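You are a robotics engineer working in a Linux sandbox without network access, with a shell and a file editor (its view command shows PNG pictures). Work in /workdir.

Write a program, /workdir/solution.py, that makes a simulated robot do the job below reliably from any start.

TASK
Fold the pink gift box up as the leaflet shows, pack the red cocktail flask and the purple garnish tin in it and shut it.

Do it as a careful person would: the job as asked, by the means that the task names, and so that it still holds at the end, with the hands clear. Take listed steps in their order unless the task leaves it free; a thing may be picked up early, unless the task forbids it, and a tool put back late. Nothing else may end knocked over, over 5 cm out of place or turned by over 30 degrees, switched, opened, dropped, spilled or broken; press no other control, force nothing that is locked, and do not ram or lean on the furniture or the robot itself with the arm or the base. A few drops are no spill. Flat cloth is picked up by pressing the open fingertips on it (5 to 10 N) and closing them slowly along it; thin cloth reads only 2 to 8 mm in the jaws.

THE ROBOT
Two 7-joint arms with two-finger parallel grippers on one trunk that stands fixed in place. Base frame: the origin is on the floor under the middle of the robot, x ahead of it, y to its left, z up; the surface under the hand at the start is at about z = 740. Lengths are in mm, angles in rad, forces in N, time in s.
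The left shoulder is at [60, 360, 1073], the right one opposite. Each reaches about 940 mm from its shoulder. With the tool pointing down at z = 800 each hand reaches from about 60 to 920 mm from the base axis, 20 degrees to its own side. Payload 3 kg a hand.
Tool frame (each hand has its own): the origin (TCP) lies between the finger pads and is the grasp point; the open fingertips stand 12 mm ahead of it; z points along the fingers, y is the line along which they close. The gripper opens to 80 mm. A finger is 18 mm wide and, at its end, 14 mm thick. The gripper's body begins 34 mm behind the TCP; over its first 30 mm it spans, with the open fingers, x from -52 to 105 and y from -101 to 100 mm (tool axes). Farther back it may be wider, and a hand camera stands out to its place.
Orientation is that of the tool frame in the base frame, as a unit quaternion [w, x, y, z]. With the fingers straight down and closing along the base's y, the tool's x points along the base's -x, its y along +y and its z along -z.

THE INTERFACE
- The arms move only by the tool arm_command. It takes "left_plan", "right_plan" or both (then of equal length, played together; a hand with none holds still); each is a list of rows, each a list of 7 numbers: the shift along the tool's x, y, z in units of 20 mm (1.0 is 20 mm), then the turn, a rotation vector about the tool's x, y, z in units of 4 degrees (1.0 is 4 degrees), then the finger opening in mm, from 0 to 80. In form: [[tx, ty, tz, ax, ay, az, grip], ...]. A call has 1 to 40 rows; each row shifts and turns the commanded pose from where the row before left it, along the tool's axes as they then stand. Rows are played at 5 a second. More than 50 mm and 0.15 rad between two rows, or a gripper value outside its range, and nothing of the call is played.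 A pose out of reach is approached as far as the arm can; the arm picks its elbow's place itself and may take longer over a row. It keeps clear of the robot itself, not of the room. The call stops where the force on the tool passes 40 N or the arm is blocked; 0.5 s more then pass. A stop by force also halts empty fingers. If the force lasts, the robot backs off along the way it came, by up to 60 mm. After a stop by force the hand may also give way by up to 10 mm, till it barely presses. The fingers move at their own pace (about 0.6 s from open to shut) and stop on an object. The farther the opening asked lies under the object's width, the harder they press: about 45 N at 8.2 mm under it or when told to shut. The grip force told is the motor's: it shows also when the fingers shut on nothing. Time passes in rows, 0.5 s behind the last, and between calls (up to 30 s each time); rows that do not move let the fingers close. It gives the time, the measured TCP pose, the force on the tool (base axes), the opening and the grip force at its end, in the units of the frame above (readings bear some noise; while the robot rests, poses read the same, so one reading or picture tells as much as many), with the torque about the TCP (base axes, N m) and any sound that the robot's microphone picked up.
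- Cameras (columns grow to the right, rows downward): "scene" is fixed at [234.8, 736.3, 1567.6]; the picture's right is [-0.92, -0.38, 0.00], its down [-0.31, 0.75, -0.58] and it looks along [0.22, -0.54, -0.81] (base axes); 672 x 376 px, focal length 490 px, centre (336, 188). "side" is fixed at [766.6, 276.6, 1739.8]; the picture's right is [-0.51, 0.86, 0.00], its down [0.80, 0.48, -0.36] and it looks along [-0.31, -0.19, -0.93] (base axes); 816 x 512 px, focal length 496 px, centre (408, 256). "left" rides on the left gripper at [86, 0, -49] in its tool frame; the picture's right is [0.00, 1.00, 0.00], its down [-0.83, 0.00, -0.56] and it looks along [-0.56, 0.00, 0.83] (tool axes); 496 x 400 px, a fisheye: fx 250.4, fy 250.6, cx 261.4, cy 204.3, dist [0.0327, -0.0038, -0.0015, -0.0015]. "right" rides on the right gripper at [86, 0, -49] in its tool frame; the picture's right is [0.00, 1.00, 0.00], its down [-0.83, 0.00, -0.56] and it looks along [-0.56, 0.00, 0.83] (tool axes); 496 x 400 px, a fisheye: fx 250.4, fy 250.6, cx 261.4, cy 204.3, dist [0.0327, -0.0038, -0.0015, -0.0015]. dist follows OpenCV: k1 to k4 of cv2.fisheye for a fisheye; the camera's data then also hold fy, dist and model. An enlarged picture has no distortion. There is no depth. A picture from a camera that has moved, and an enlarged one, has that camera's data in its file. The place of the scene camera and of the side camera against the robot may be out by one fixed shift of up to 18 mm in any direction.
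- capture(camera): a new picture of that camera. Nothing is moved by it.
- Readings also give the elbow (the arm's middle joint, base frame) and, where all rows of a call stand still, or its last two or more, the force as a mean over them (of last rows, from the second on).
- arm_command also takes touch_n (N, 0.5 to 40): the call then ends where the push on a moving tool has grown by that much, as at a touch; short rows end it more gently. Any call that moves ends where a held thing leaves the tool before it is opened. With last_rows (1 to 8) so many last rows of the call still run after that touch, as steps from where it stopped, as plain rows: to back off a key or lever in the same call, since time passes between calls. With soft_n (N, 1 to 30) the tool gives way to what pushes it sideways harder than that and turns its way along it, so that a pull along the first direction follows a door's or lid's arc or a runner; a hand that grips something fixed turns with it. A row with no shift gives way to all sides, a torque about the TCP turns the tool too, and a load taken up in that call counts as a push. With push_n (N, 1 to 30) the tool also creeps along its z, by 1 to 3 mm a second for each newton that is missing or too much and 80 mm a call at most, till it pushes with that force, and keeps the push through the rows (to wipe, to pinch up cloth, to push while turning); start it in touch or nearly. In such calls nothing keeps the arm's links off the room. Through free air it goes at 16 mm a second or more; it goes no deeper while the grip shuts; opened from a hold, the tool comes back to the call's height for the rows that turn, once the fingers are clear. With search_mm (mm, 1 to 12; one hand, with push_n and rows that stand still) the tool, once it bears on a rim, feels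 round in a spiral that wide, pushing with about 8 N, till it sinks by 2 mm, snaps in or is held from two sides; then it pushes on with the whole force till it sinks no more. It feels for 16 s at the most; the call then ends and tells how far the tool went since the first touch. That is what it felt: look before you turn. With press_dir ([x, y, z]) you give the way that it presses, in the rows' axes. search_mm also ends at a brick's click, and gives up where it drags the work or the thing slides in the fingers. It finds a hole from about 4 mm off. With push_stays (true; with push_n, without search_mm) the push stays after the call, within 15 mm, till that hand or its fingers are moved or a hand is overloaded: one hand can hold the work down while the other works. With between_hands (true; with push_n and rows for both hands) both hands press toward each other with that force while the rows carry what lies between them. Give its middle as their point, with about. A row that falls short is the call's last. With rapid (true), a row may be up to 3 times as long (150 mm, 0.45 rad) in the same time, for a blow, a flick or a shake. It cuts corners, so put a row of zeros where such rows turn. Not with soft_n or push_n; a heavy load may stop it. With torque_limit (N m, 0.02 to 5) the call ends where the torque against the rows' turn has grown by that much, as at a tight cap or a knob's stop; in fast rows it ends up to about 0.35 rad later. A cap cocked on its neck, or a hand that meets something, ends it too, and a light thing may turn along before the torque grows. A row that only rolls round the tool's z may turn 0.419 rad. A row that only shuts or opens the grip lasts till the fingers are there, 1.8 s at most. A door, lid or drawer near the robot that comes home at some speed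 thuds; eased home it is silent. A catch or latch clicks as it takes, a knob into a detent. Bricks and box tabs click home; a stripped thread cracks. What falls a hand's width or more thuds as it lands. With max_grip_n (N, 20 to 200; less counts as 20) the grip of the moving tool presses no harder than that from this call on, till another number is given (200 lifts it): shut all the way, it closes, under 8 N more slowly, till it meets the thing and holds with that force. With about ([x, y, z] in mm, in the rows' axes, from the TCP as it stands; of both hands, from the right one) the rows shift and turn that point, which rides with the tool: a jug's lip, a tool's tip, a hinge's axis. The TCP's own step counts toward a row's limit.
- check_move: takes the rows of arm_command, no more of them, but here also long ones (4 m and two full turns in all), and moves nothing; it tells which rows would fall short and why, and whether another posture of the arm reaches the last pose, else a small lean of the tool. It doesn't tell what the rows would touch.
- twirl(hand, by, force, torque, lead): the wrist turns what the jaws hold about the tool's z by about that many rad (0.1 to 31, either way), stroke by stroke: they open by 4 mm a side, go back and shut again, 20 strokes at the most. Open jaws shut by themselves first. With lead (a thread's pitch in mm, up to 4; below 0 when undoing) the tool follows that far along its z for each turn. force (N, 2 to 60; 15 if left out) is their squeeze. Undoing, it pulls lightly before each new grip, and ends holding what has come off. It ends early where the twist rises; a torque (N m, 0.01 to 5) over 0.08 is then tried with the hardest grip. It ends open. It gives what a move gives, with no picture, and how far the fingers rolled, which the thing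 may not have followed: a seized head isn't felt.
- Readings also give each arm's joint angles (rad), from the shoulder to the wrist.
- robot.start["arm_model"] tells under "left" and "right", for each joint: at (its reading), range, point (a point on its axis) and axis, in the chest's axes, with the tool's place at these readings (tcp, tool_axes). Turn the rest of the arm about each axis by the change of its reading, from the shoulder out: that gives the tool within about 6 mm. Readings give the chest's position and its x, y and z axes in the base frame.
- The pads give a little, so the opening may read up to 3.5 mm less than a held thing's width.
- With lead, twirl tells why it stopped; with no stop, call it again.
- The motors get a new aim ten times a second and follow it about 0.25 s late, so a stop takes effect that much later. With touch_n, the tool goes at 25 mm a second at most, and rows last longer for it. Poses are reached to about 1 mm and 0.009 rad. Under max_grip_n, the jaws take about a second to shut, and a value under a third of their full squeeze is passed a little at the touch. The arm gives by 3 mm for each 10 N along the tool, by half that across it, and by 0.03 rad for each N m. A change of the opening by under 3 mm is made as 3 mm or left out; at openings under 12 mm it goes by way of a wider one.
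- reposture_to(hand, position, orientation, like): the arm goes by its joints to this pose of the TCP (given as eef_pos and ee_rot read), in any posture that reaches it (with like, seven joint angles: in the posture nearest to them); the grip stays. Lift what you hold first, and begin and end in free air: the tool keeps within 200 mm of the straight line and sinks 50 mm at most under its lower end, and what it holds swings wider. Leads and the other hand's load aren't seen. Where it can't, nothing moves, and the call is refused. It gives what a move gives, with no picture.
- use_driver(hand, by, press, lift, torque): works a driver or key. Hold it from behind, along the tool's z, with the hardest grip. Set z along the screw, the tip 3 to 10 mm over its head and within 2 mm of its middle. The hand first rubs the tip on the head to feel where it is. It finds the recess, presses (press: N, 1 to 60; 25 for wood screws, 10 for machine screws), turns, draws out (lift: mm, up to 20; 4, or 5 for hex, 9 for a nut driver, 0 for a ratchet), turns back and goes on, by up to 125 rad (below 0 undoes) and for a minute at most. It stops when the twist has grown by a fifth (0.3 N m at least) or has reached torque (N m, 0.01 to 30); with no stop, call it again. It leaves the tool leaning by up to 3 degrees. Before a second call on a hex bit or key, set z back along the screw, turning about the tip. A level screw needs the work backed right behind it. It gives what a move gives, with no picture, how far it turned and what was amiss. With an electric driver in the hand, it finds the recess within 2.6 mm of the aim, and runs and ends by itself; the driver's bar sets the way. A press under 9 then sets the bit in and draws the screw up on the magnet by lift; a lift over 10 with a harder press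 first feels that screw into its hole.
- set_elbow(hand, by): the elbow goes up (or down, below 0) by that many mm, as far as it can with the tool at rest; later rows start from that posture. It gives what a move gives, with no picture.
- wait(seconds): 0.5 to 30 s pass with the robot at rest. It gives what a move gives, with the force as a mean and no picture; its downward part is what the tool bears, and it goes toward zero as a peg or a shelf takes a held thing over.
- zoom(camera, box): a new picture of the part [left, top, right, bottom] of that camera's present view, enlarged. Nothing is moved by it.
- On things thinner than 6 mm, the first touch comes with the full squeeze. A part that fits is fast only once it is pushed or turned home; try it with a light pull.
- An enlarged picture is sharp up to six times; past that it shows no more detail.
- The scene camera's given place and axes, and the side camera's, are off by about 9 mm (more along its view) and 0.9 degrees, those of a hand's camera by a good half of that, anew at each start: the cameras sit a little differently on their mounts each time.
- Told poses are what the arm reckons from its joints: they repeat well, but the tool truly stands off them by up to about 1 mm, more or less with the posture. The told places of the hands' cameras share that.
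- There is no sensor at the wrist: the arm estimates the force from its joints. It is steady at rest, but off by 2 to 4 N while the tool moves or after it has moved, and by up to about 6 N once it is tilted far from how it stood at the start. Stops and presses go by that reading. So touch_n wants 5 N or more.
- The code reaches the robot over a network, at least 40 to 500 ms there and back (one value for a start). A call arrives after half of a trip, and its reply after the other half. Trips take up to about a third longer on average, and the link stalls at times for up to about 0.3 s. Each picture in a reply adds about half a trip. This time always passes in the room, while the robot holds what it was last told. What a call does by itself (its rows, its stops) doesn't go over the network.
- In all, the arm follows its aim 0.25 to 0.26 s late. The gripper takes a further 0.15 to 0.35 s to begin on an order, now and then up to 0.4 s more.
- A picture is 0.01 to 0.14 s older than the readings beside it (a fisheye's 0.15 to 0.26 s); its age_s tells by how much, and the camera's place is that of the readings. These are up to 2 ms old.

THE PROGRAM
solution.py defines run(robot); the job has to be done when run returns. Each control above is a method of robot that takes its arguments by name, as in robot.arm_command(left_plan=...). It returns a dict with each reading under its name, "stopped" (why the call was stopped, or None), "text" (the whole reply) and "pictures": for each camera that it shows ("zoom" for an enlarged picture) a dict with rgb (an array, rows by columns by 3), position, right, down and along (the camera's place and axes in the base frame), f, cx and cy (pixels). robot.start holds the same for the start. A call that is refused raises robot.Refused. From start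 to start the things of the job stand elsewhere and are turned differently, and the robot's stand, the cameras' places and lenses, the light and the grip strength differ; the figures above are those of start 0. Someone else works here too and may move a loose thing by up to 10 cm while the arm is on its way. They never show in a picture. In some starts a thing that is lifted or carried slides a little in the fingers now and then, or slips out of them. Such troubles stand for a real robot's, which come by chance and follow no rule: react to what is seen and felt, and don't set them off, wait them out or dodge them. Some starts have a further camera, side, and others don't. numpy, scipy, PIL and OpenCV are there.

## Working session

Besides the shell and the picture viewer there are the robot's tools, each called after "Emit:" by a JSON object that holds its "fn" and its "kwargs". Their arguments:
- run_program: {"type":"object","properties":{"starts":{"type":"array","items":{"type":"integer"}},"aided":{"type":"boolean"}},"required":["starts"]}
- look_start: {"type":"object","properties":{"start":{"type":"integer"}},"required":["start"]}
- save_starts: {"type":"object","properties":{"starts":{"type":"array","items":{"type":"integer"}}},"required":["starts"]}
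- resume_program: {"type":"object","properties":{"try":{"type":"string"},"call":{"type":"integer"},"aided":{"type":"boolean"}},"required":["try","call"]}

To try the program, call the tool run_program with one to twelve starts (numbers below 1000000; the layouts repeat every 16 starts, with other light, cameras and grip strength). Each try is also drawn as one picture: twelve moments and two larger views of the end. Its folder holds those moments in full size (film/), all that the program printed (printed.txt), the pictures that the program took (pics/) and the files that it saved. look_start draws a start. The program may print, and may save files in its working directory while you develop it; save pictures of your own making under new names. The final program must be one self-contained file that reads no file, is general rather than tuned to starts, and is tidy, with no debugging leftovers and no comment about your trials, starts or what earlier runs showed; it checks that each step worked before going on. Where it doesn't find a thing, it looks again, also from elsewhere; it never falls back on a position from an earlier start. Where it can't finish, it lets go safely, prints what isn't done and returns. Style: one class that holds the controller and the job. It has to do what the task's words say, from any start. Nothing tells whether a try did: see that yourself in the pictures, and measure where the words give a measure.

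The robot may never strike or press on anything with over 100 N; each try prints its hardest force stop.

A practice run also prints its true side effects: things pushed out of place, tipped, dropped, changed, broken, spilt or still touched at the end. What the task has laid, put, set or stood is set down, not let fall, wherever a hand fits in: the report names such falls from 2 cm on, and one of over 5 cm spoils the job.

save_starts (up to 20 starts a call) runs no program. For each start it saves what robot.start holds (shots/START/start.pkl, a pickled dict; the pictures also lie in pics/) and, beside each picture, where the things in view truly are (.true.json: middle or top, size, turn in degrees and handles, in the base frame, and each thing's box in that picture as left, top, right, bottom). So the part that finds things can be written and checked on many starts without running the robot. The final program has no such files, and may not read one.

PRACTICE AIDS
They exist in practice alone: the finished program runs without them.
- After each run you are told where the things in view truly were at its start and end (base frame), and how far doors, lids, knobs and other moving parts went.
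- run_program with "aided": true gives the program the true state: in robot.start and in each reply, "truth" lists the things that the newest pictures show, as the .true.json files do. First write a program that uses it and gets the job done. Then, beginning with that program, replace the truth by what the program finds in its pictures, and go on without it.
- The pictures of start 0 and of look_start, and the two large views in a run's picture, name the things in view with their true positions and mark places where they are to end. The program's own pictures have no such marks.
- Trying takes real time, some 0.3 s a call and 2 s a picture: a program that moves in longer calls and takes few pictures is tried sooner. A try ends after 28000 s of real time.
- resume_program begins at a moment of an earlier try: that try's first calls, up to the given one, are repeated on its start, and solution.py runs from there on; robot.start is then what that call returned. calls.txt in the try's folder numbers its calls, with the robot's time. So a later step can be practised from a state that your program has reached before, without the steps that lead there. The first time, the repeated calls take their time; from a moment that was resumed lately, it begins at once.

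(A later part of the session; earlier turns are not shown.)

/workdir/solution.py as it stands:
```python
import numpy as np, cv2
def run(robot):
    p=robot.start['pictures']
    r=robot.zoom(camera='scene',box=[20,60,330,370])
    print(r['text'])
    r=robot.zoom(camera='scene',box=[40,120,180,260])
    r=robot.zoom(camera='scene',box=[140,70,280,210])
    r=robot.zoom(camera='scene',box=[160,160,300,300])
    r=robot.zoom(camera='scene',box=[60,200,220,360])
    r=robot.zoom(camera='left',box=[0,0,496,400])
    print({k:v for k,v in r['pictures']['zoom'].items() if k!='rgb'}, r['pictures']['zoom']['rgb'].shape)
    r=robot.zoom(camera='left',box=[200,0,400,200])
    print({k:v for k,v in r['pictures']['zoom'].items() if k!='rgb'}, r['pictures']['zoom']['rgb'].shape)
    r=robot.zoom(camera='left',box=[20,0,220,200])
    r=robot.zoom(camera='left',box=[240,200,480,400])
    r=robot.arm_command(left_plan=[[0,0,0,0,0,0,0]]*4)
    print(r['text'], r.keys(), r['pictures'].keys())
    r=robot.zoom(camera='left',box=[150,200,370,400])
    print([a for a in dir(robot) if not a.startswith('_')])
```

View /workdir/dev/a.png

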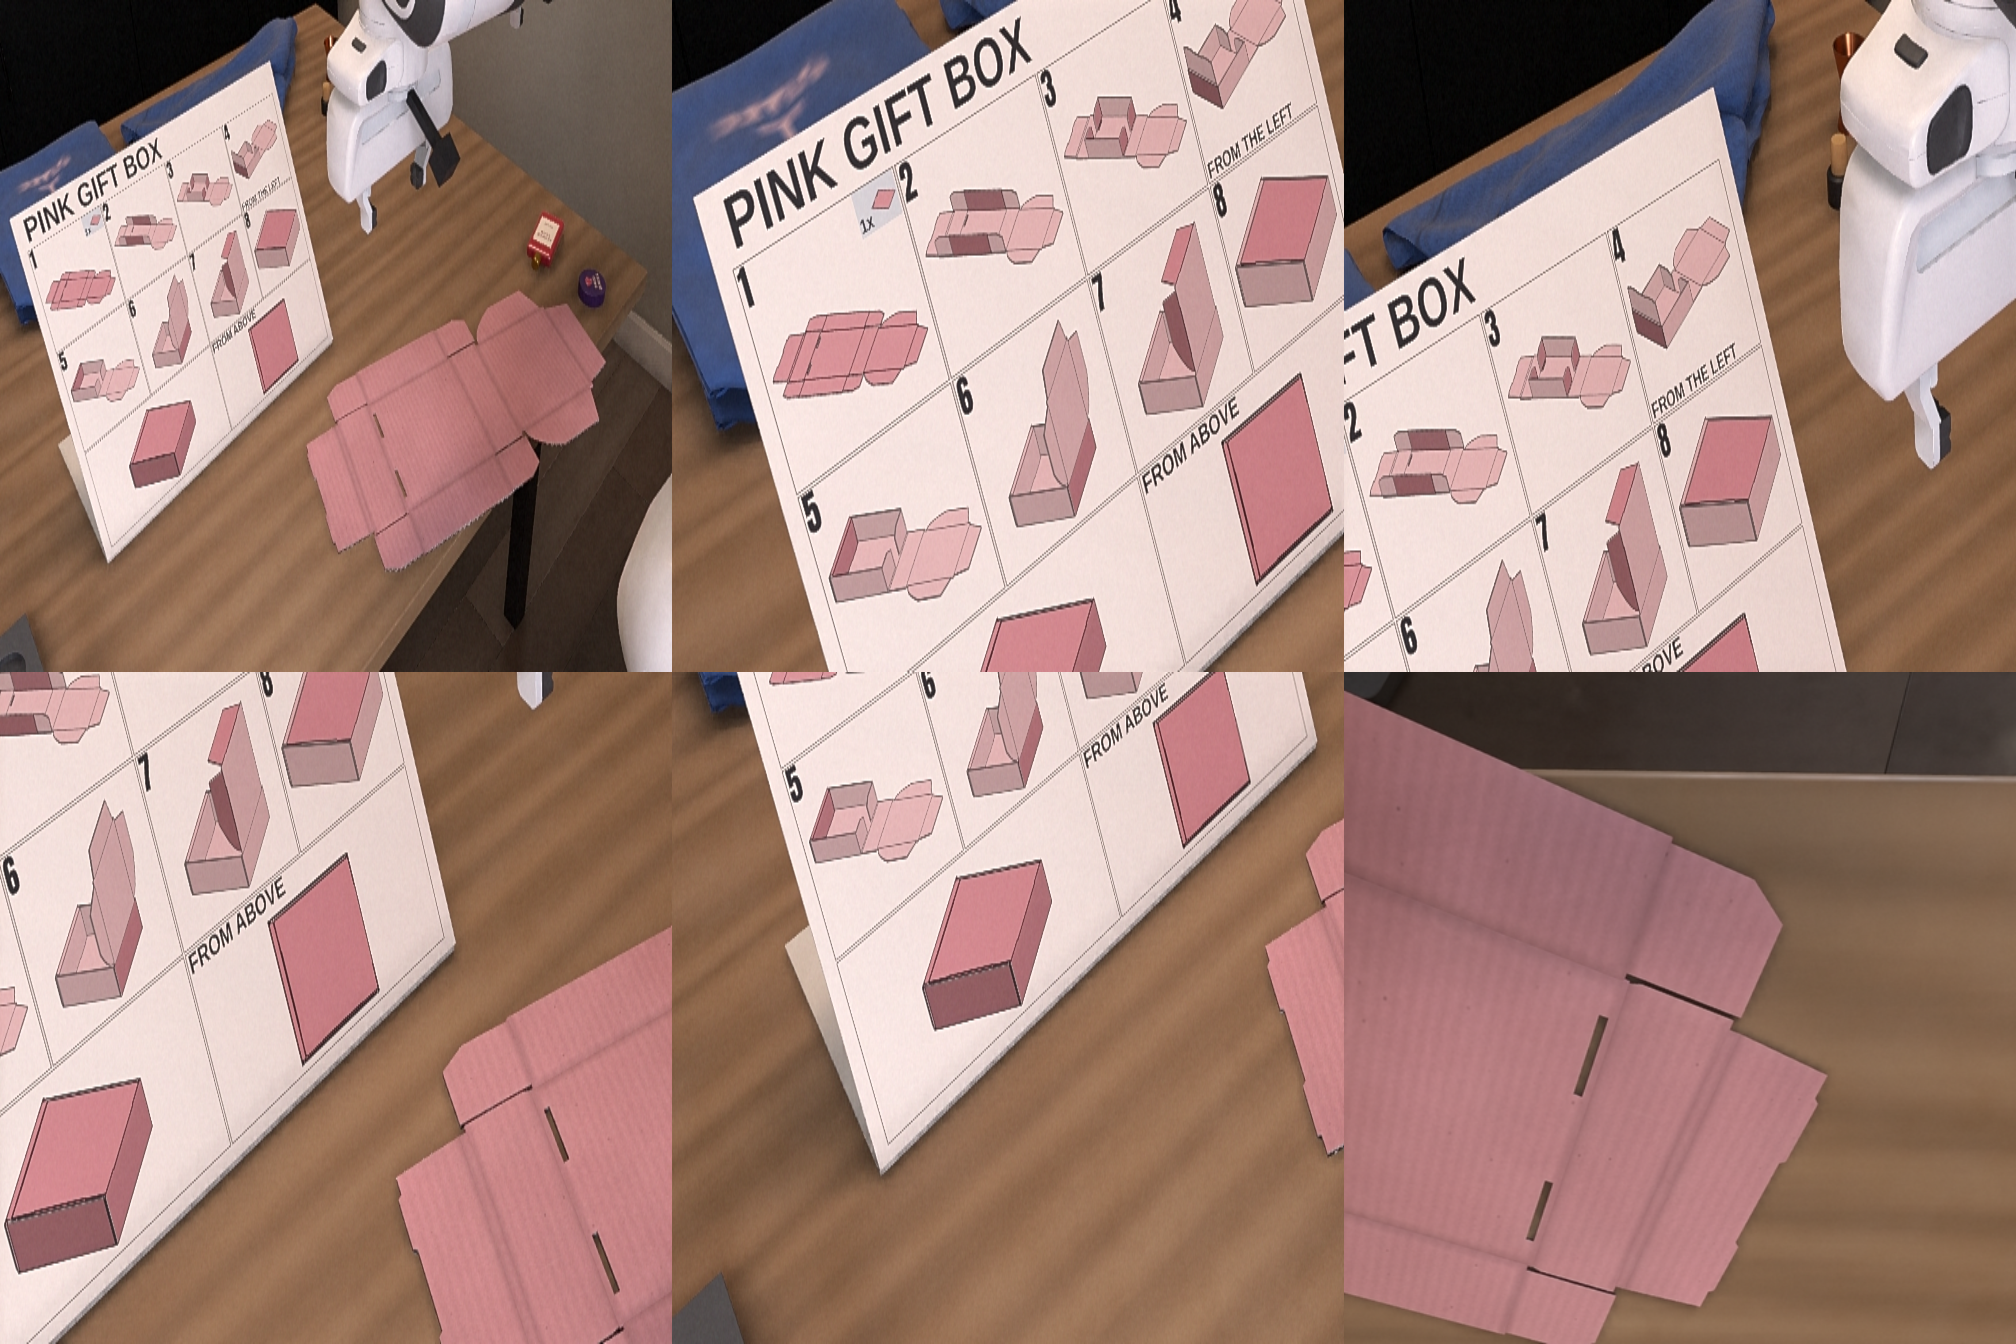

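```bash
cd /workdir; pip list 2>/dev/null | head -60; which gcc g++ cc clang; cat > dev/geo.py <<'E'
import pickle,cv2,numpy as np,json,glob,collections
A=collections.defaultdict(list)
for s in range(16):
    T={}
    for f in glob.glob(f'shots/{s}/pics/*.true.json'):
        for t in json.load(open(f))['things']: T[t['name']]=t
    b=T['pink gift box']; c=np.array(b['centre'])
    fw=T.get('pink gift box inner wall'); lf=T.get('pink gift box lid flap')
    if fw and lf:
        u=np.array(fw['centre'])-np.array(lf['centre']); yaw=np.arctan2(u[1],u[0])
    else: yaw=np.radians(b['yaw']-90)
    R=np.array([[np.cos(yaw),np.sin(yaw),0],[-np.sin(yaw),np.cos(yaw),0],[0,0,1]])
    print(s,b['yaw'],round(np.degrees(yaw),1),c, len(T))
    for n,t in T.items():
        if n.startswith('pink'):
            for k in ('centre','pivot','top'):
                if k in t: A[n,k].append(R@(np.array(t[k])-c))
            if 'handles' in t: A[n,'h'].append(R@(np.array(t['handles'][0])-c))
            if 'axis' in t: A[n,'ax'].append(R@(np.array(t['axis'])))
for k in sorted(A): print(k,len(A[k]),np.round(np.mean(A[k],0),2),np.round(np.std(A[k],0),1))
E
python3 dev/geo.py
```

```text
0 -176.0 94.2 [458. 306. 741.] 16
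1 -163.0 106.5 [545. 201. 741.] 16
2 -167.0 102.6 [555. 152. 741.] 16
3 17.0 -73.0 [649. 300. 741.] 16
4 -160.0 110.5 [671.  89. 741.] 16
5 172.0 81.6 [588.  75. 741.] 16
6 163.0 72.8 [531. 234. 741.] 16
7 161.0 71.6 [638. 234. 741.] 16
8 -150.0 120.3 [571. 160. 741.] 16
9 168.0 77.7 [596. 134. 741.] 16
10 -165.0 105.1 [651. 149. 741.] 16
11 -167.0 -257.0 [550. 108. 741.] 16
12 -161.0 -251.0 [540.  20. 741.] 16
13 153.0 63.5 [521. 226. 741.] 16
14 161.0 71.3 [606. 106. 741.] 16
15 12.0 -78.0 [686. 156. 741.] 16
('pink gift box', 'centre') 16 [0. 0. 0.] [0. 0. 0.]
('pink gift box back wall', 'ax') 14 [-0.  1.  0.] [0. 0. 0.]
('pink gift box back wall', 'centre') 14 [-108.37    0.13    0.  ] [0.3 0.7 0. ]
('pink gift box back wall', 'pivot') 14 [-8.164e+01  6.000e-02  0.000e+00] [0.3 0.5 0. ]
('pink gift box front wall', 'ax') 16 [ 0. -1.  0.] [0. 0. 0.]
('pink gift box front wall', 'centre') 16 [ 1.0828e+02 -8.0000e-02  0.0000e+00] [0.4 0.5 0. ]
('pink gift box front wall', 'pivot') 16 [81.54  0.1   0.  ] [0.3 0.4 0. ]
('pink gift box inner wall', 'ax') 15 [ 0. -1.  0.] [0. 0. 0.]
('pink gift box inner wall', 'centre') 15 [ 1.6778e+02 -8.0000e-02  0.0000e+00] [0.3 0.4 0. ]
('pink gift box inner wall', 'h') 15 [ 1.8559e+02 -4.0000e-02  0.0000e+00] [0.2 0.6 0. ]
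('pink gift box inner wall', 'pivot') 15 [1.413e+02 4.000e-02 0.000e+00] [0.3 0.3 0. ]
('pink gift box inside', 'top') 16 [-1.84 -0.06  2.  ] [0.4 0.4 0. ]
('pink gift box left back ear', 'ax') 11 [-0.  1.  0.] [0. 0. 0.]
('pink gift box left back ear', 'centre') 11 [-107.54 -102.98    0.  ] [0.5 0.6 0. ]
('pink gift box left back ear', 'h') 11 [-130.13  -92.56    0.  ] [0.7 0.9 0. ]
('pink gift box left back ear', 'pivot') 11 [ -78.02 -103.78    0.  ] [0.7 0.5 0. ]
('pink gift box left front ear', 'ax') 15 [ 0. -1.  0.] [0. 0. 0.]
('pink gift box left front ear', 'centre') 15 [ 107.51 -102.95    0.  ] [0.8 0.4 0. ]
('pink gift box left front ear', 'h') 15 [130.32 -92.41   0.  ] [0.4 0.5 0. ]
('pink gift box left front ear', 'pivot') 15 [  78.16 -103.63    0.  ] [0.6 0.5 0. ]
('pink gift box left lid wing', 'ax') 9 [-1. -0.  0.] [0. 0. 0.]
('pink gift box left lid wing', 'centre') 9 [-214.63  -92.8     0.  ] [0.6 1.2 0. ]
('pink gift box left lid wing', 'h') 9 [-227.06 -109.28    0.  ] [0.6 1.1 0. ]
('pink gift box left lid wing', 'pivot') 9 [-211.43  -72.4     0.  ] [0.6 1.2 0. ]
('pink gift box left side', 'ax') 16 [-1. -0.  0.] [0. 0. 0.]
('pink gift box left side', 'centre') 16 [ 3.0000e-02 -1.0326e+02  0.0000e+00] [0.5 0.4 0. ]
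('pink gift box left side', 'pivot') 16 [-1.000e-02 -7.673e+01  0.000e+00] [0.5 0.5 0. ]
('pink gift box lid', 'ax') 7 [0. 1. 0.] [0. 0. 0.]
('pink gift box lid', 'centre') 7 [-211.39   -0.26    0.  ] [0.4 1.  0. ]
('pink gift box lid', 'pivot') 7 [-1.3454e+02 -1.0000e-02  0.0000e+00] [0.3 0.9 0. ]
('pink gift box lid flap', 'ax') 13 [-0.  1.  0.] [0. 0. 0.]
('pink gift box lid flap', 'centre') 13 [-3.0948e+02 -2.2000e-01  0.0000e+00] [0.3 0.6 0. ]
('pink gift box lid flap', 'h') 13 [-3.2452e+02 -1.9000e-01  0.0000e+00] [0.4 0.8 0. ]
('pink gift box lid flap', 'pivot') 13 [-287.62   -0.31    0.  ] [0.3 0.7 0. ]
('pink gift box right back ear', 'ax') 12 [-0.  1.  0.] [0. 0. 0.]
('pink gift box right back ear', 'centre') 12 [-107.63  102.84    0.  ] [0.4 0.8 0. ]
('pink gift box right back ear', 'h') 12 [-130.32   98.5     0.  ] [0.3 0.8 0. ]
('pink gift box right back ear', 'pivot') 12 [-78.38 103.68   0.  ] [0.3 0.4 0. ]
('pink gift box right front ear', 'ax') 15 [ 0. -1.  0.] [0. 0. 0.]
('pink gift box right front ear', 'centre') 15 [107.38 102.94   0.  ] [0.4 0.5 0. ]
('pink gift box right front ear', 'h') 15 [130.04  98.75   0.  ] [0.4 0.5 0. ]
('pink gift box right front ear', 'pivot') 15 [ 78.   103.67   0.  ] [0.3 0.4 0. ]
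('pink gift box right lid wing', 'ax') 11 [1. 0. 0.] [0. 0. 0.]
('pink gift box right lid wing', 'centre') 11 [-214.8    92.19    0.  ] [0.3 0.8 0. ]
('pink gift box right lid wing', 'h') 11 [-227.3   108.59    0.  ] [0.4 0.9 0. ]
('pink gift box right lid wing', 'pivot') 11 [-211.47   71.82    0.  ] [0.2 0.7 0. ]
('pink gift box right side', 'ax') 16 [1. 0. 0.] [0. 0. 0.]
('pink gift box right side', 'centre') 16 [-9.0000e-02  1.0328e+02  0.0000e+00] [0.4 0.4 0. ]
('pink gift box right side', 'pivot') 16 [-0.17 76.36  0.  ] [0.3 0.3 0. ]
('pink gift box wall top', 'ax') 16 [ 0. -1.  0.] [0. 0. 0.]
('pink gift box wall top', 'centre') 16 [1.3807e+02 6.0000e-02 0.0000e+00] [0.3 0.4 0. ]
('pink gift box wall top', 'pivot') 16 [1.345e+02 7.000e-02 0.000e+00] [0.4 0.5 0. ]which: no gcc in (/usr/local/sbin:/usr/local/bin:/usr/sbin:/usr/bin:/sbin:/bin)
which: no g++ in (/usr/local/sbin:/usr/local/bin:/usr/sbin:/usr/bin:/sbin:/bin)
which: no cc in (/usr/local/sbin:/usr/local/bin:/usr/sbin:/usr/bin:/sbin:/bin)
which: no clang in (/usr/local/sbin:/usr/local/bin:/usr/sbin:/usr/bin:/sbin:/bin)
```

```bash
cd /workdir; cat > dev/lib.py <<'E'
import numpy as np, cv2, time
from scipy.spatial.transform import Rotation as Rot
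np.set_printoptions(precision=1, suppress=True, linewidth=200)
def rz(a): return Rot.from_euler('z',a,degrees=True).as_matrix()
def rax(ax,a): ax=np.array(ax,float); return Rot.from_rotvec(ax/np.linalg.norm(ax)*np.radians(a)).as_matrix()
DOWN=np.diag([-1.,1,-1])
def quat2R(q): return Rot.from_quat([q[1],q[2],q[3],q[0]]).as_matrix()
def R2quat(R): q=Rot.from_matrix(R).as_quat(); return [q[3],q[0],q[1],q[2]]
def frame(z,y):
    z=np.array(z,float); z/=np.linalg.norm(z); y=np.array(y,float); y-=z*(y@z); y/=np.linalg.norm(y)
    return np.column_stack([np.cross(y,z),y,z])
class Dev:
    def __init__(s,robot):
        s.r=robot; s.last=robot.start; s.T={}; s.upd(robot.start)
        s.cmd={h:s.pose(h) for h in ('left','right')}
        s.grip={h:float(min(80,max(0,s.last[h+'_gripper_width']))) for h in ('left','right')}
    def upd(s,r):
        if 'left_eef_pos' in r: s.last=r
        t=r.get('truth')
        if t:
            if isinstance(t,dict): t=t['things']
            for x in t: s.T[x['name'].replace('pink gift box ','')]=x
        return r
    def pose(s,h): return np.array(s.last[h+'_eef_pos'],float),quat2R(s.last[h+'_ee_rot'])
    def force(s,h): return np.array(s.last.get(h+'_mean force',s.last[h+'_ft_force']))
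    def interp(s,a,b,step,turn):
        rv=Rot.from_matrix(a[1].T@b[1]).as_rotvec()
        n=max(1,int(np.ceil(max(np.linalg.norm(b[0]-a[0])/step,np.linalg.norm(rv)/turn)-1e-9)))
        return [(a[0]+(b[0]-a[0])*k/n,a[1]@Rot.from_rotvec(rv*k/n).as_matrix()) for k in range(1,n+1)]
    def rows(s,h,way,step=40,turn=.13,grip=None):
        if grip is not None: s.grip[h]=grip
        cur=s.cmd[h]; out=[]
        for w in way:
            if len(w)>2: s.grip[h]=w[2]
            for q in s.interp(cur,(np.array(w[0],float),w[1]),step,turn):
                out.append([*(cur[1].T@(q[0]-cur[0])/20),*(Rot.from_matrix(cur[1].T@q[1]).as_rotvec()/np.radians(4)),s.grip[h]]); cur=q
        s.cmd[h]=cur
        return [[float(v) for v in r] for r in out]
    def go(s,left=None,right=None,step=40,turn=.13,still=0,**kw):
        P={h:s.rows(h,w,step,turn) for h,w in (('left',left),('right',right)) if w is not None}
        n=max(len(p) for p in P.values())+still
        for h in P: P[h]+=[[0,0,0,0,0,0,s.grip[h]]]*(n-len(P[h]))
        for i in range(0,n,40):
            r=s.upd(s.r.arm_command(**{h+'_plan':p[i:i+40] for h,p in P.items()},**kw))
            if r['stopped']:
                print('  STOP',r['stopped'])
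                for h in P: s.cmd[h]=s.pose(h)
                break
        return r
    def mv(s,h,way,**kw): return s.go(**{h:way},**kw)
    def cap(s,c): return s.upd(s.r.capture(camera=c))['pictures'][c]
    def zoom(s,c,box): return s.upd(s.r.zoom(camera=c,box=[int(b) for b in box]))['pictures']['zoom']
    def setbox(s):
        b=s.T['pink gift box']; s.c=np.array([*b['centre'][:2],740.]); yaw=b['yaw']-90
        s.B=rz(yaw); s.yaw=yaw
    def W(s,u,v,z): return s.c+s.B@np.array([u,v,z],float)
    def L(s,p): return s.B.T@(np.array(p)-s.c)
    def angles(s):
        return ' '.join(f"{''.join(w[0] for w in n.split())}={t['now']:.0f}" for n,t in sorted(s.T.items()) if 'now' in t)
    def st(s,tag=''):
        o=f"[{s.last['clock']:.0f}] {tag}"
        for h in ('left','right'):
            o+=f" | {h[0]} {s.L(s.pose(h)[0])} err{s.B.T@(s.pose(h)[0]-s.cmd[h][0])} F{s.B.T@s.force(h)} g{s.last[h+'_gripper_width']:.1f}"
        print(o)
def project(pic,P):
    d=np.atleast_2d(P)-pic['position']; x,y,z=d@pic['right'],d@pic['down'],d@pic['along']
    if pic.get('model')=='fisheye':
        r=np.hypot(x,y); th=np.arctan2(r,z); k=pic['dist']
        td=th*(1+k[0]*th**2+k[1]*th**4+k[2]*th**6+k[3]*th**8)/np.maximum(r,1e-9)
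        return np.stack([pic['cx']+pic['f']*x*td,pic['cy']+pic['fy']*y*td],-1)
    return np.stack([pic['cx']+pic['f']*x/z,pic['cy']+pic['f']*y/z],-1)
E
cat > dev/mk.sh <<'E'
#!/bin/bash
cd /workdir; cat dev/lib.py "$@" > solution.py; python3 -c "import ast;ast.parse(open('solution.py').read())"
E
chmod +x dev/mk.sh
cat > dev/e1.py <<'E'
def run(robot):
    d=Dev(robot); d.setbox()
    print(type(robot.start['truth']))
    # right hand looks straight down on the blank
    Rl=DOWN@rax([0,1,0],34)
    print(Rl@np.array([-.56,0,.83]))
    d.go(left=[([450,520,1050],DOWN,0)])
    for u in (-230,-100,120):
        cam=d.W(u,0,290)
        d.go(right=[(cam-Rl@np.array([86,0,-49.]),Rl)],still=3); d.st()
        d.zoom('right',[120,60,400,340])
    # look at the left fingers with the right camera
    Rs=frame([0,1,0],[1,0,0]); print(Rs)
    Rs=Rs@rax([0,1,0],34)
    d.go(right=[([450,-100,1000],DOWN)])
    d.go(right=[(np.array([450,50,950])-Rs@np.array([86,0,-49.]),Rs)],left=[([450,330,950],DOWN,0)],still=3); d.st()
    print(d.last['text'])
    p=d.cap('right'); c=project(p,d.pose('left')[0])[0]
    d.zoom('right',[c[0]-30,c[1]-30,c[0]+30,c[1]+30])
    d.zoom('right',[c[0]-150,c[1]-150,c[0]+150,c[1]+150])
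    d.go(left=[([450,330,950],rz(-90)@DOWN,20)],still=3); d.st()
    d.zoom('right',[c[0]-35,c[1]-35,c[0]+35,c[1]+35])
    d.zoom('right',[c[0]-150,c[1]-150,c[0]+150,c[1]+150])
E
dev/mk.sh dev/e1.py
```

```text
(no output)
```

Emit:
{"fn": "run_program", "kwargs": {"starts": [5], "aided": true}}

```text
start 5: the program ran to its end; ended at 23 s after 15 calls; force stops 0; side effects: none; picture: runs/003_start5/film.png
truly, at the start (base frame, mm): pink gift box middle [588.0, 75.0, 741.0], turned 172.0 degrees; red cocktail flask middle [637.0, -339.0, 749.0], turned 161.0 degrees; pink gift box inside top [588.0, 73.0, 743.0], turned 172.0 degrees; purple garnish tin middle [532.0, -333.0, 748.0], turned -108.0 degrees; pink gift box lid flap middle [543.0, -231.0, 741.0], turned to 0.0 degrees (shut 90.0, open 0.0); pink gift box right lid wing middle [466.0, -124.0, 741.0], turned to 0.0 degrees (shut 90.0, open 0.0); pink gift box lid middle [558.0, -134.0, 741.0], turned to 0.0 degrees (shut 90.0, open 0.0); pink gift box left lid wing middle [649.0, -151.0, 741.0], turned to 0.0 degrees (shut 90.0, open 0.0); pink gift box front wall middle [604.0, 182.0, 741.0], turned to -0.0 degrees (shut 90.0, open 0.0); pink gift box wall top middle [608.0, 212.0, 741.0], turned to -0.0 degrees (shut 90.0, open 0.0); pink gift box inner wall middle [613.0, 241.0, 741.0], turned to -0.0 degrees (shut 90.0, open 0.0); pink gift box left front ear middle [706.0, 167.0, 741.0], turned to -0.0 degrees (shut 90.0, open 0.0); pink gift box left side middle [690.0, 60.0, 741.0], turned to -0.0 degrees (shut 90.0, open 0.0); pink gift box right front ear middle [502.0, 196.0, 741.0], turned to -0.0 degrees (shut 90.0, open 0.0); pink gift box right side middle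 [486.0, 90.0, 741.0], turned to -0.0 degrees (shut 90.0, open 0.0); pink gift box right back ear middle [471.0, -16.0, 741.0], turned to 0.0 degrees (shut 90.0, open 0.0)
truly, at the end (base frame, mm): pink gift box middle [588.0, 75.0, 741.0], turned 172.0 degrees; red cocktail flask middle [637.0, -339.0, 749.0], turned 161.0 degrees; pink gift box inside top [588.0, 73.0, 743.0], turned 172.0 degrees; purple garnish tin middle [532.0, -333.0, 748.0], turned -108.0 degrees; pink gift box right back ear middle [471.0, -16.0, 741.0], turned to 0.0 degrees (shut 90.0, open 0.0); pink gift box right lid wing middle [466.0, -124.0, 741.0], turned to 0.0 degrees (shut 90.0, open 0.0); pink gift box right side middle [486.0, 90.0, 741.0], turned to -0.0 degrees (shut 90.0, open 0.0); pink gift box back wall middle [573.0, -32.0, 741.0], turned to -0.0 degrees (shut 90.0, open 0.0); pink gift box lid middle [558.0, -134.0, 741.0], turned to 0.0 degrees (shut 90.0, open 0.0); pink gift box right front ear middle [502.0, 196.0, 741.0], turned to -0.0 degrees (shut 90.0, open 0.0); pink gift box inner wall middle [613.0, 241.0, 741.0], turned to -0.0 degrees (shut 90.0, open 0.0); pink gift box wall top middle [608.0, 212.0, 741.0], turned to -0.0 degrees (shut 90.0, open 0.0); pink gift box front wall middle [604.0, 182.0, 741.0], turned to -0.0 degrees (shut 90.0, open 0.0); pink gift box lid flap middle [543.0, -231.0, 741.0], turned to 0.0 degrees (shut 90.0, open 0.0); pink gift box left back ear middle [675.0, -46.0, 741.0], turned to 0.0 degrees (shut 90.0, open 0.0); pink gift box left lid wing middle [649.0, -151.0, 741.0], turned to 0.0 degrees (shut 90.0, open 0.0)
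truly, parts that move: pink gift box lid flap turns from 90 (shut) to 0 (open) degrees: 0 at the start, 0 to 0 on the way, 0 at the end; pink gift box right lid wing turns from 90 (shut) to 0 (open) degrees: 0 at the start, 0 to 0 on the way, 0 at the end; pink gift box lid turns from 90 (shut) to 0 (open) degrees: 0 at the start, 0 to 0 on the way, 0 at the end; pink gift box left lid wing turns from 90 (shut) to 0 (open) degrees: 0 at the start, 0 to 0 on the way, 0 at the end; pink gift box front wall turns from 90 (shut) to 0 (open) degrees: -0 at the start, -0 to -0 on the way, -0 at the end; pink gift box wall top turns from 90 (shut) to 0 (open) degrees: -0 at the start, -0 to -0 on the way, -0 at the end; pink gift box inner wall turns from 90 (shut) to 0 (open) degrees: -0 at the start, -0 to -0 on the way, -0 at the end; pink gift box left front ear turns from 90 (shut) to 0 (open) degrees: -0 at the start, -0 to -0 on the way, -0 at the end
<class 'list'>
[ 0.  0. -1.]
[5]  | l [421.5 199.  310.3] err[0.  0.4 0.3] F[-1.2 -0.1  1.9] g0.0 | r [-223.7  -43.7  201.7] err[ 0.2 -0.2  0.4] F[ 0.1 -0.3  1.1] g79.9
[7]  | l [421.8 199.1 310.1] err[0.3 0.6 0.1] F[-1.1  0.4  2. ] g0.0 | r [-93.9 -42.9 200.9] err[-0.1  0.6 -0.4] F[-0.2 -0.7  1.3] g79.9
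[9]  | l [421.9 199.  310.1] err[0.5 0.4 0.1] F[-1.6  0.9 -0.7] g0.0 | r [-27.1 -42.6 201.3] err[-153.2    0.9    0. ] F[ 0.  -0.1  0.7] g79.9
[[0. 1. 0.]
 [0. 0. 1.]
 [1. 0. 0.]]
  STOP stopped in row 21 (right hand): the arm was blocked (hand on something outside); the commanded pose is now the measured one
[18]  | l [233.2 172.3 209.8] err[0. 0. 0.] F[-4.   1.1  0.3] g0.0 | r [-112.4  149.2  177.6] err[0. 0. 0.] F[ 2.8 -4.  -0.2] g79.9
clock: 18.1
left_eef_pos: [449.8, 329.9, 949.8]
left_ee_rot: [0.001, 0.0, 1.0, 0.0]
left_ft_force: [0.2, -2.1, 0.8]
left_mean force: [-1.65, -3.8, 0.3]
left_moment: [0.35, 0.06, 0.1]
left_gripper_width: 0.0
left_finger_force: 23.1
left_joint angles: [0.124, -0.274, -0.049, 2.723, -0.021, 0.691, 0.093]
left_elbow: [53.8, 365.0, 1400.2]
right_eef_pos: [424.6, -15.5, 917.6]
right_ee_rot: [-0.62, 0.33, 0.345, 0.622]
right_ft_force: [2.9, 0.2, -0.9]
right_mean force: [4.36, 2.2, -0.19]
right_moment: [-0.06, -0.28, 0.48]
right_gripper_width: 79.9
right_finger_force: 0.1
right_joint angles: [0.098, 0.742, 0.209, 2.334, 1.82, 1.991, 0.023]
right_elbow: [330.0, -315.9, 1252.2]
left joints allow a turn about the tool's z of: [4.538, -2.094]
right joints allow a turn about the tool's z of: [1.92, -3.665]
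the right wrist leant on something, up to 43 N
chest position: [0.1, 0.2, 1072.9]
chest axes: [[1.0, 0.0, -0.0001], [0.0, 1.0, 0.0], [0.0001, 0.0, 1.0]]
hardest press of base, trunk or arm so far: 43 N
stops so far: 1
stopped in row 21 (right hand): the arm was blocked (hand on something outside); the commanded pose is now the measured one
[23]  | l [232.8 172.7 209.4] err[-0.5  0.5 -0.6] F[-1.8  1.4 -0.3] g20.0 | r [-112.5  149.2  177.4] err[-0.1 -0.  -0.2] F[ 0.6 -2.8 -0.8] g79.9
```

```bash
ls /workdir/runs/*/pics | tail -30
```

```text
009_zoom.json
009_zoom.png
012_zoom.json
012_zoom.png

/workdir/runs/003_start5/pics:
000_left.json
000_left.png
000_right.json
000_right.png
000_scene.json
000_scene.png
000_side.json
000_side.png
004_zoom.json
004_zoom.png
006_zoom.json
006_zoom.png
008_zoom.json
008_zoom.png
013_right.json
013_right.png
014_zoom.json
014_zoom.png
015_zoom.json
015_zoom.png
017_zoom.json
017_zoom.png
018_zoom.json
018_zoom.png
```

```bash
cd /workdir/runs/003_start5/pics; python3 -c "
import cv2,numpy as np
a=[cv2.resize(cv2.imread(f'{i:03d}_zoom.png'),(600,600)) for i in (4,8,14,15,17,18)]
cv2.imwrite('/workdir/dev/a.png',np.vstack([np.hstack(a[:3]),np.hstack(a[3:])]))
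"
```

```text
(no output)
```

View /workdir/dev/a.png

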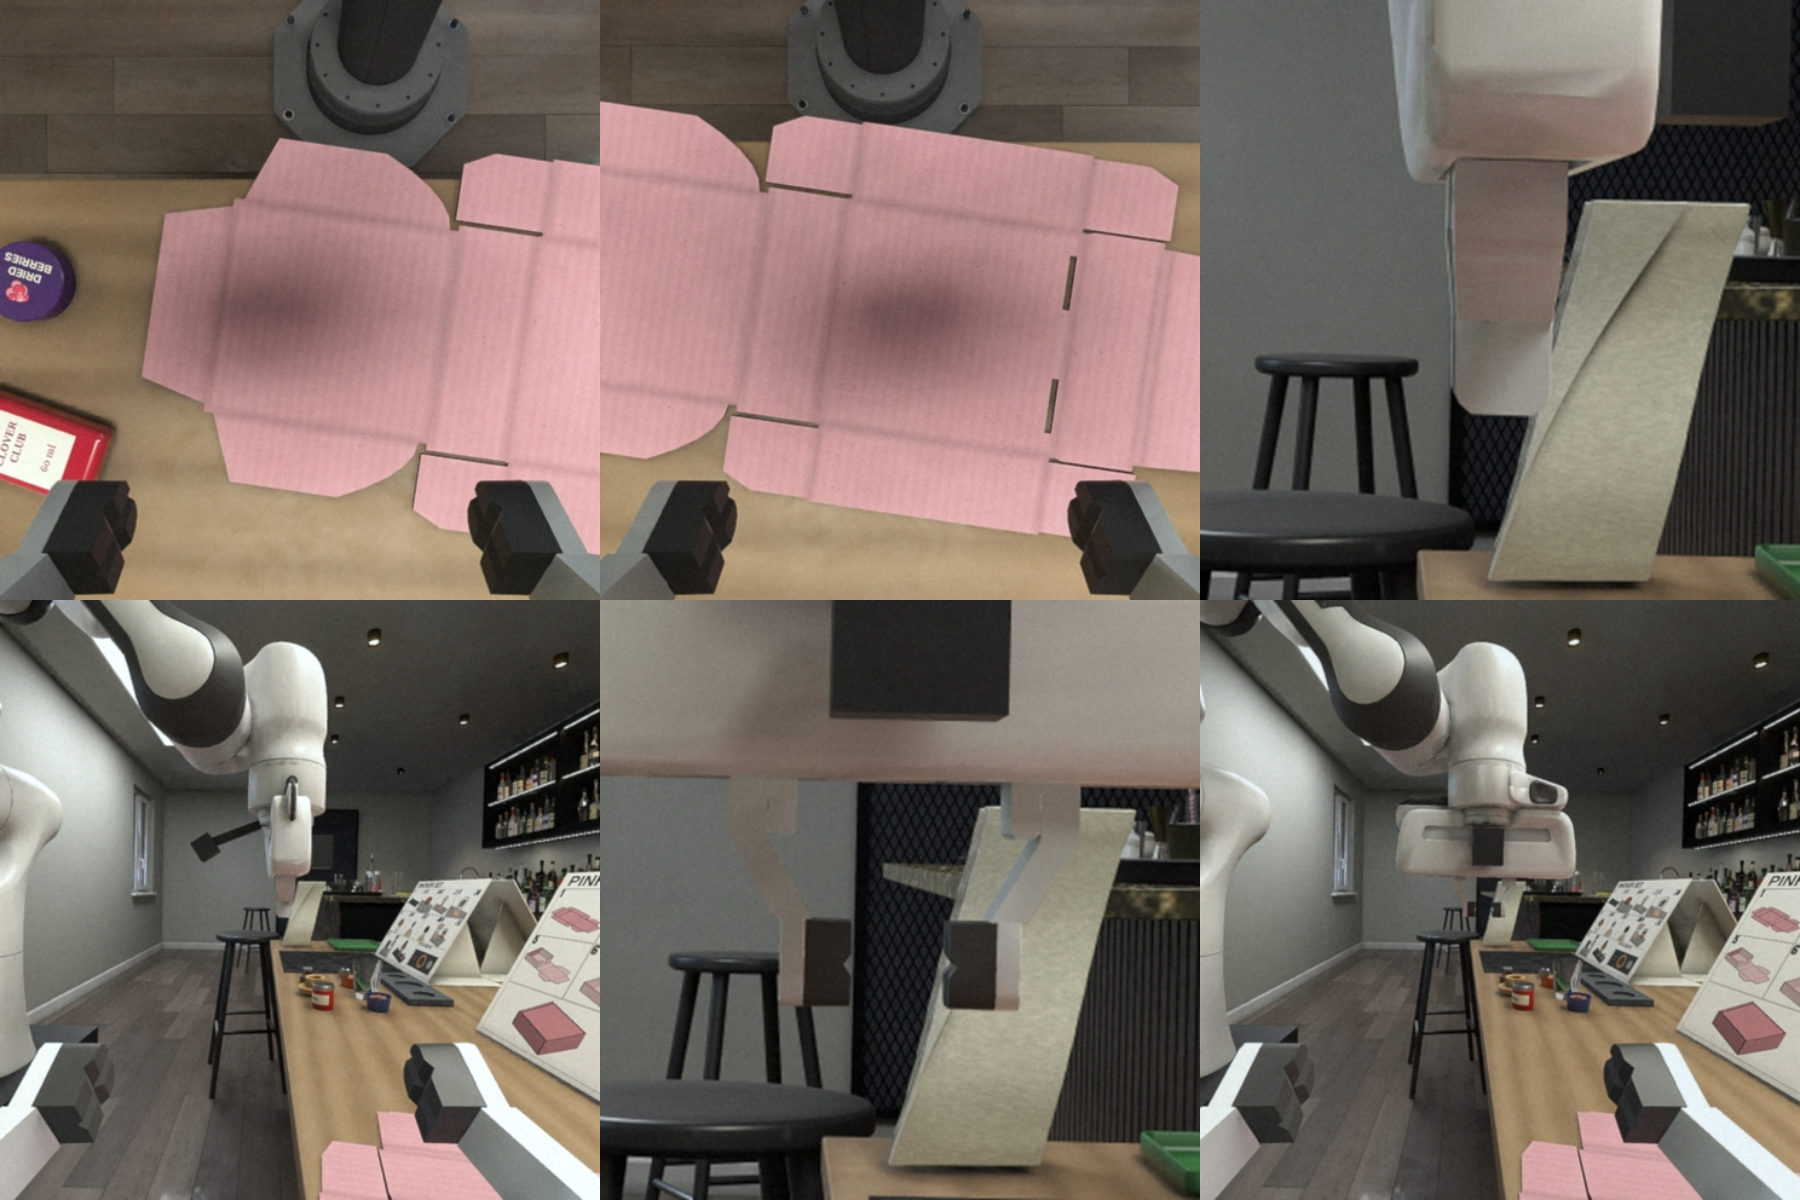

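```bash
cd /workdir; cat > dev/rect.py <<'E'
import sys,json; sys.path.insert(0,'/workdir/dev')
from lib import *
def load(f):
    p={k:(np.array(v) if isinstance(v,list) else v) for k,v in json.load(open(f+'.json')).items()}
    p['rgb']=cv2.imread(f+'.png')[:,:,::-1]; return p
def rect(p,c,yaw,u0,u1,v0,v1,z,s=4):
    u,v=np.meshgrid(np.arange(u0,u1,1/s),np.arange(v1,v0,-1/s))
    P=np.stack([u.ravel(),v.ravel(),0*u.ravel()],-1)@rz(yaw).T+[c[0],c[1],z]
    q=project(p,P).reshape(*u.shape,2).astype(np.float32)
    im=cv2.remap(np.ascontiguousarray(p['rgb'][:,:,::-1]),q[...,0]-.5,q[...,1]-.5,cv2.INTER_CUBIC)
    for x in range(int(np.ceil(u0/20))*20,u1,20):
        cv2.line(im,(int((x-u0)*s),0),(int((x-u0)*s),im.shape[0]),(0,200,0),1); cv2.putText(im,str(x),(int((x-u0)*s)+2,12),0,.4,(0,255,255),1)
    for y in range(int(np.ceil(v0/20))*20,v1,20):
        cv2.line(im,(0,int((v1-y)*s)),(im.shape[1],int((v1-y)*s)),(0,200,0),1); cv2.putText(im,str(y),(2,int((v1-y)*s)-2),0,.4,(0,255,255),1)
    return im
if __name__=='__main__':
    a=rect(load('runs/003_start5/pics/004_zoom'),(588,75),81.7,-345,-110,-140,140,743)
    b=rect(load('runs/003_start5/pics/008_zoom'),(588,75),81.7,-150,160,-140,140,743)
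    cv2.imwrite('dev/a.png',a); cv2.imwrite('dev/b.png',b)
    cv2.imwrite('dev/c.png',rect(load('runs/002_start6/pics/007_zoom'),(531,234),72.8,40,210,-140,140,743))
E
python3 dev/rect.py
```

```text
(no output)
```

View /workdir/dev/a.png

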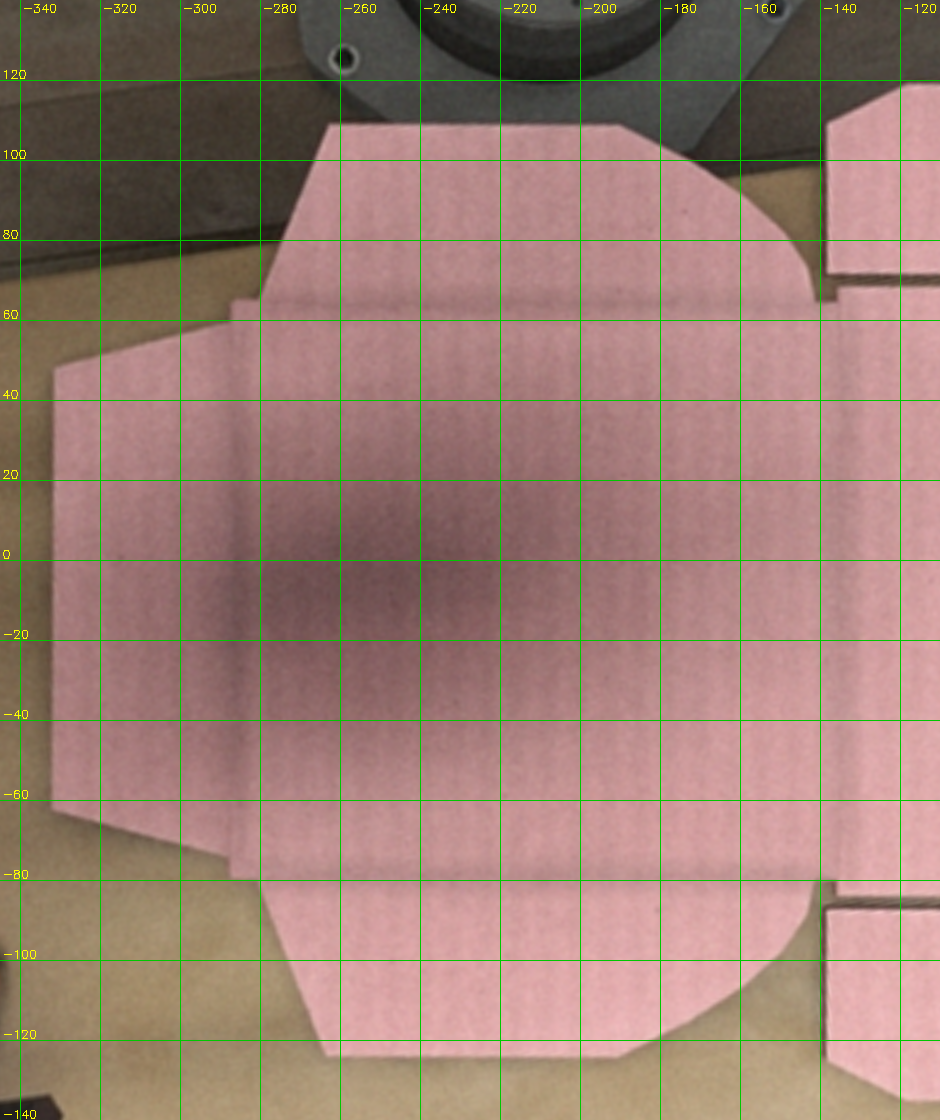

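View /workdir/dev/b.png

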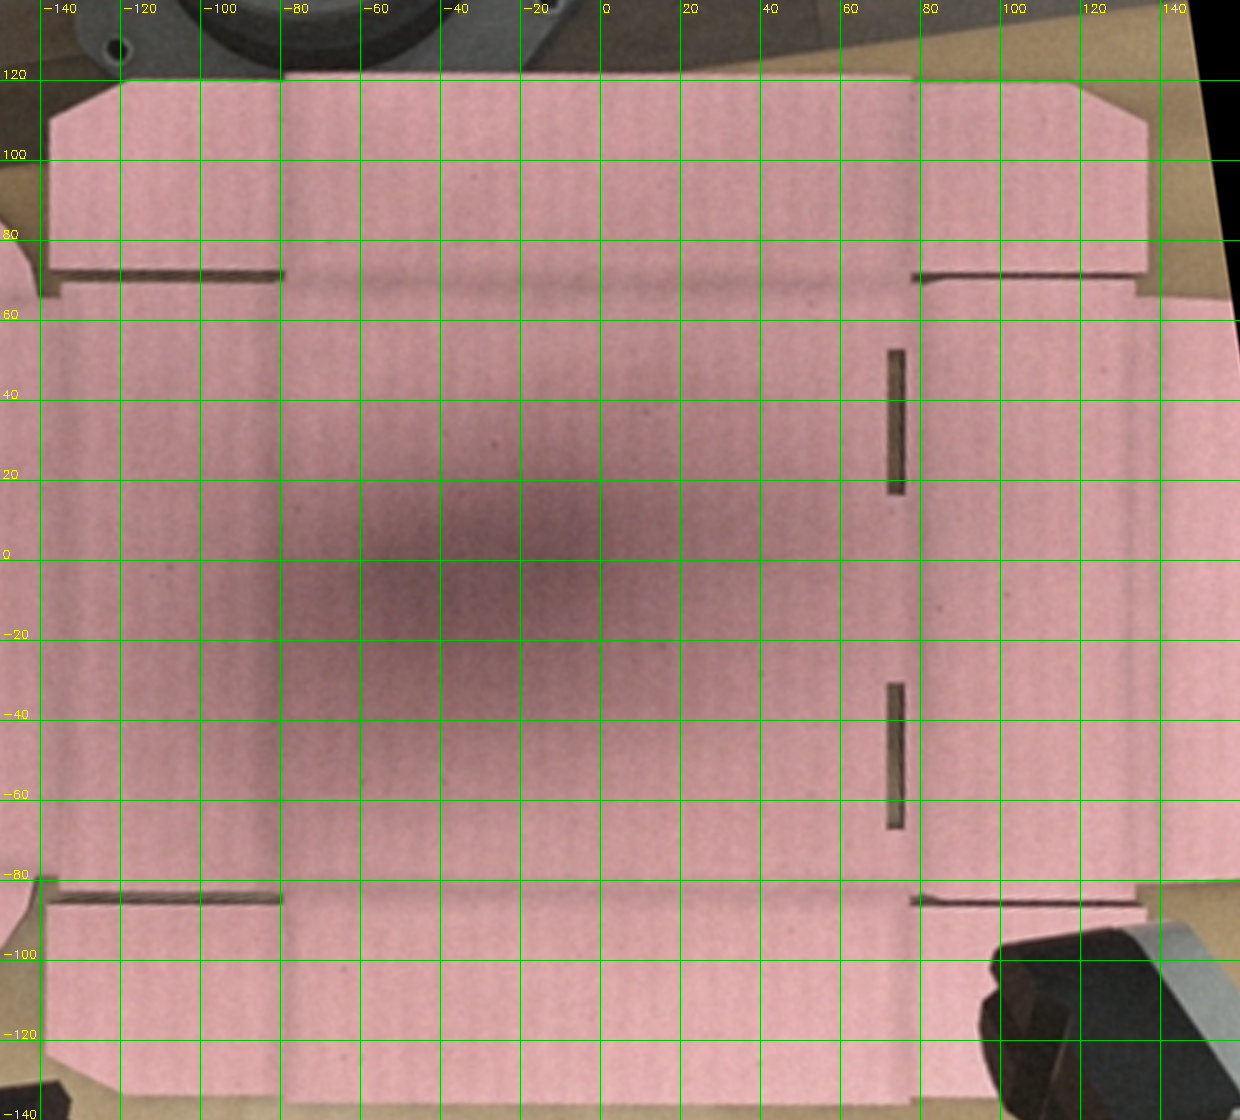

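View /workdir/dev/c.png

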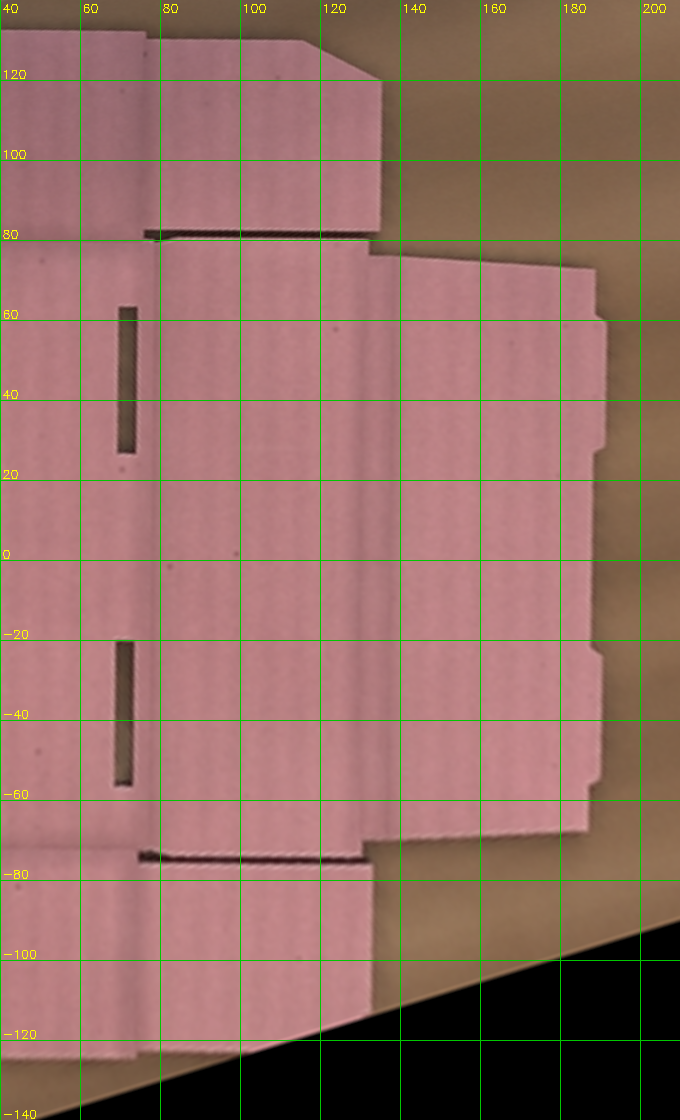

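```bash
cd /workdir; cat > dev/e2.py <<'E'
def run(robot):
    d=Dev(robot); d.setbox(); W=d.W; B=d.B
    Rh=B@frame([0,0,-1],[0,-1,0])   # camera toward -u?
    if (B.T@Rh[:,0])[0]>0: Rh=Rh@rz(180)
    Rw=B@frame([0,0,-1],[1,0,0]); print(B.T@Rh[:,0],B.T@Rw[:,0])
    d.go(right=[(W(-125,0,120),Rh,80),(W(-105,0,20),Rh)],left=[(W(50,-142,150),Rw,0),(W(50,-142,18),Rw)]); d.st('above')
    d.mv('right',[(W(-105,0,8),Rh)],step=2,touch_n=6); d.st('touch')
    d.go(right=[],still=5,push_n=12,push_stays=True); d.st('hold'); print(d.last['text'][-300:])
    d.mv('left',[(W(50,-142,11.5),Rw)],step=2,still=3); d.st('table')
    d.mv('left',[(W(50,-136.5,12),Rw)],step=1,still=3); d.st('edge'); print(d.angles())
    d.cap('left')
    for a0,a1 in ((0,10),(10,25),(25,45)):
        way=[]
        for a in np.linspace(a0,a1,6)[1:]:
            r=51.; t=np.radians(a)
            way.append((W(50,-(76.5+r*np.cos(t)+1.2*np.sin(t))-8.8,12+1.5+r*np.sin(t)-1.2*np.cos(t)),Rw))
        d.mv('left',way,still=2); d.st(f'arc {a1}'); print(d.angles(),d.T['pink gift box']['centre'])
    d.cap('left'); print(d.angles())
    p=d.L(d.pose('left')[0])
    d.mv('left',[(W(50,-150,p[2]),Rw)],step=10,still=2); print(d.angles())
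    for k in range(3):
        d.upd(robot.wait(seconds=5)); print(d.angles())
    d.cap('left'); print(d.angles())
E
dev/mk.sh dev/e2.py
```

```text
(no output)
```

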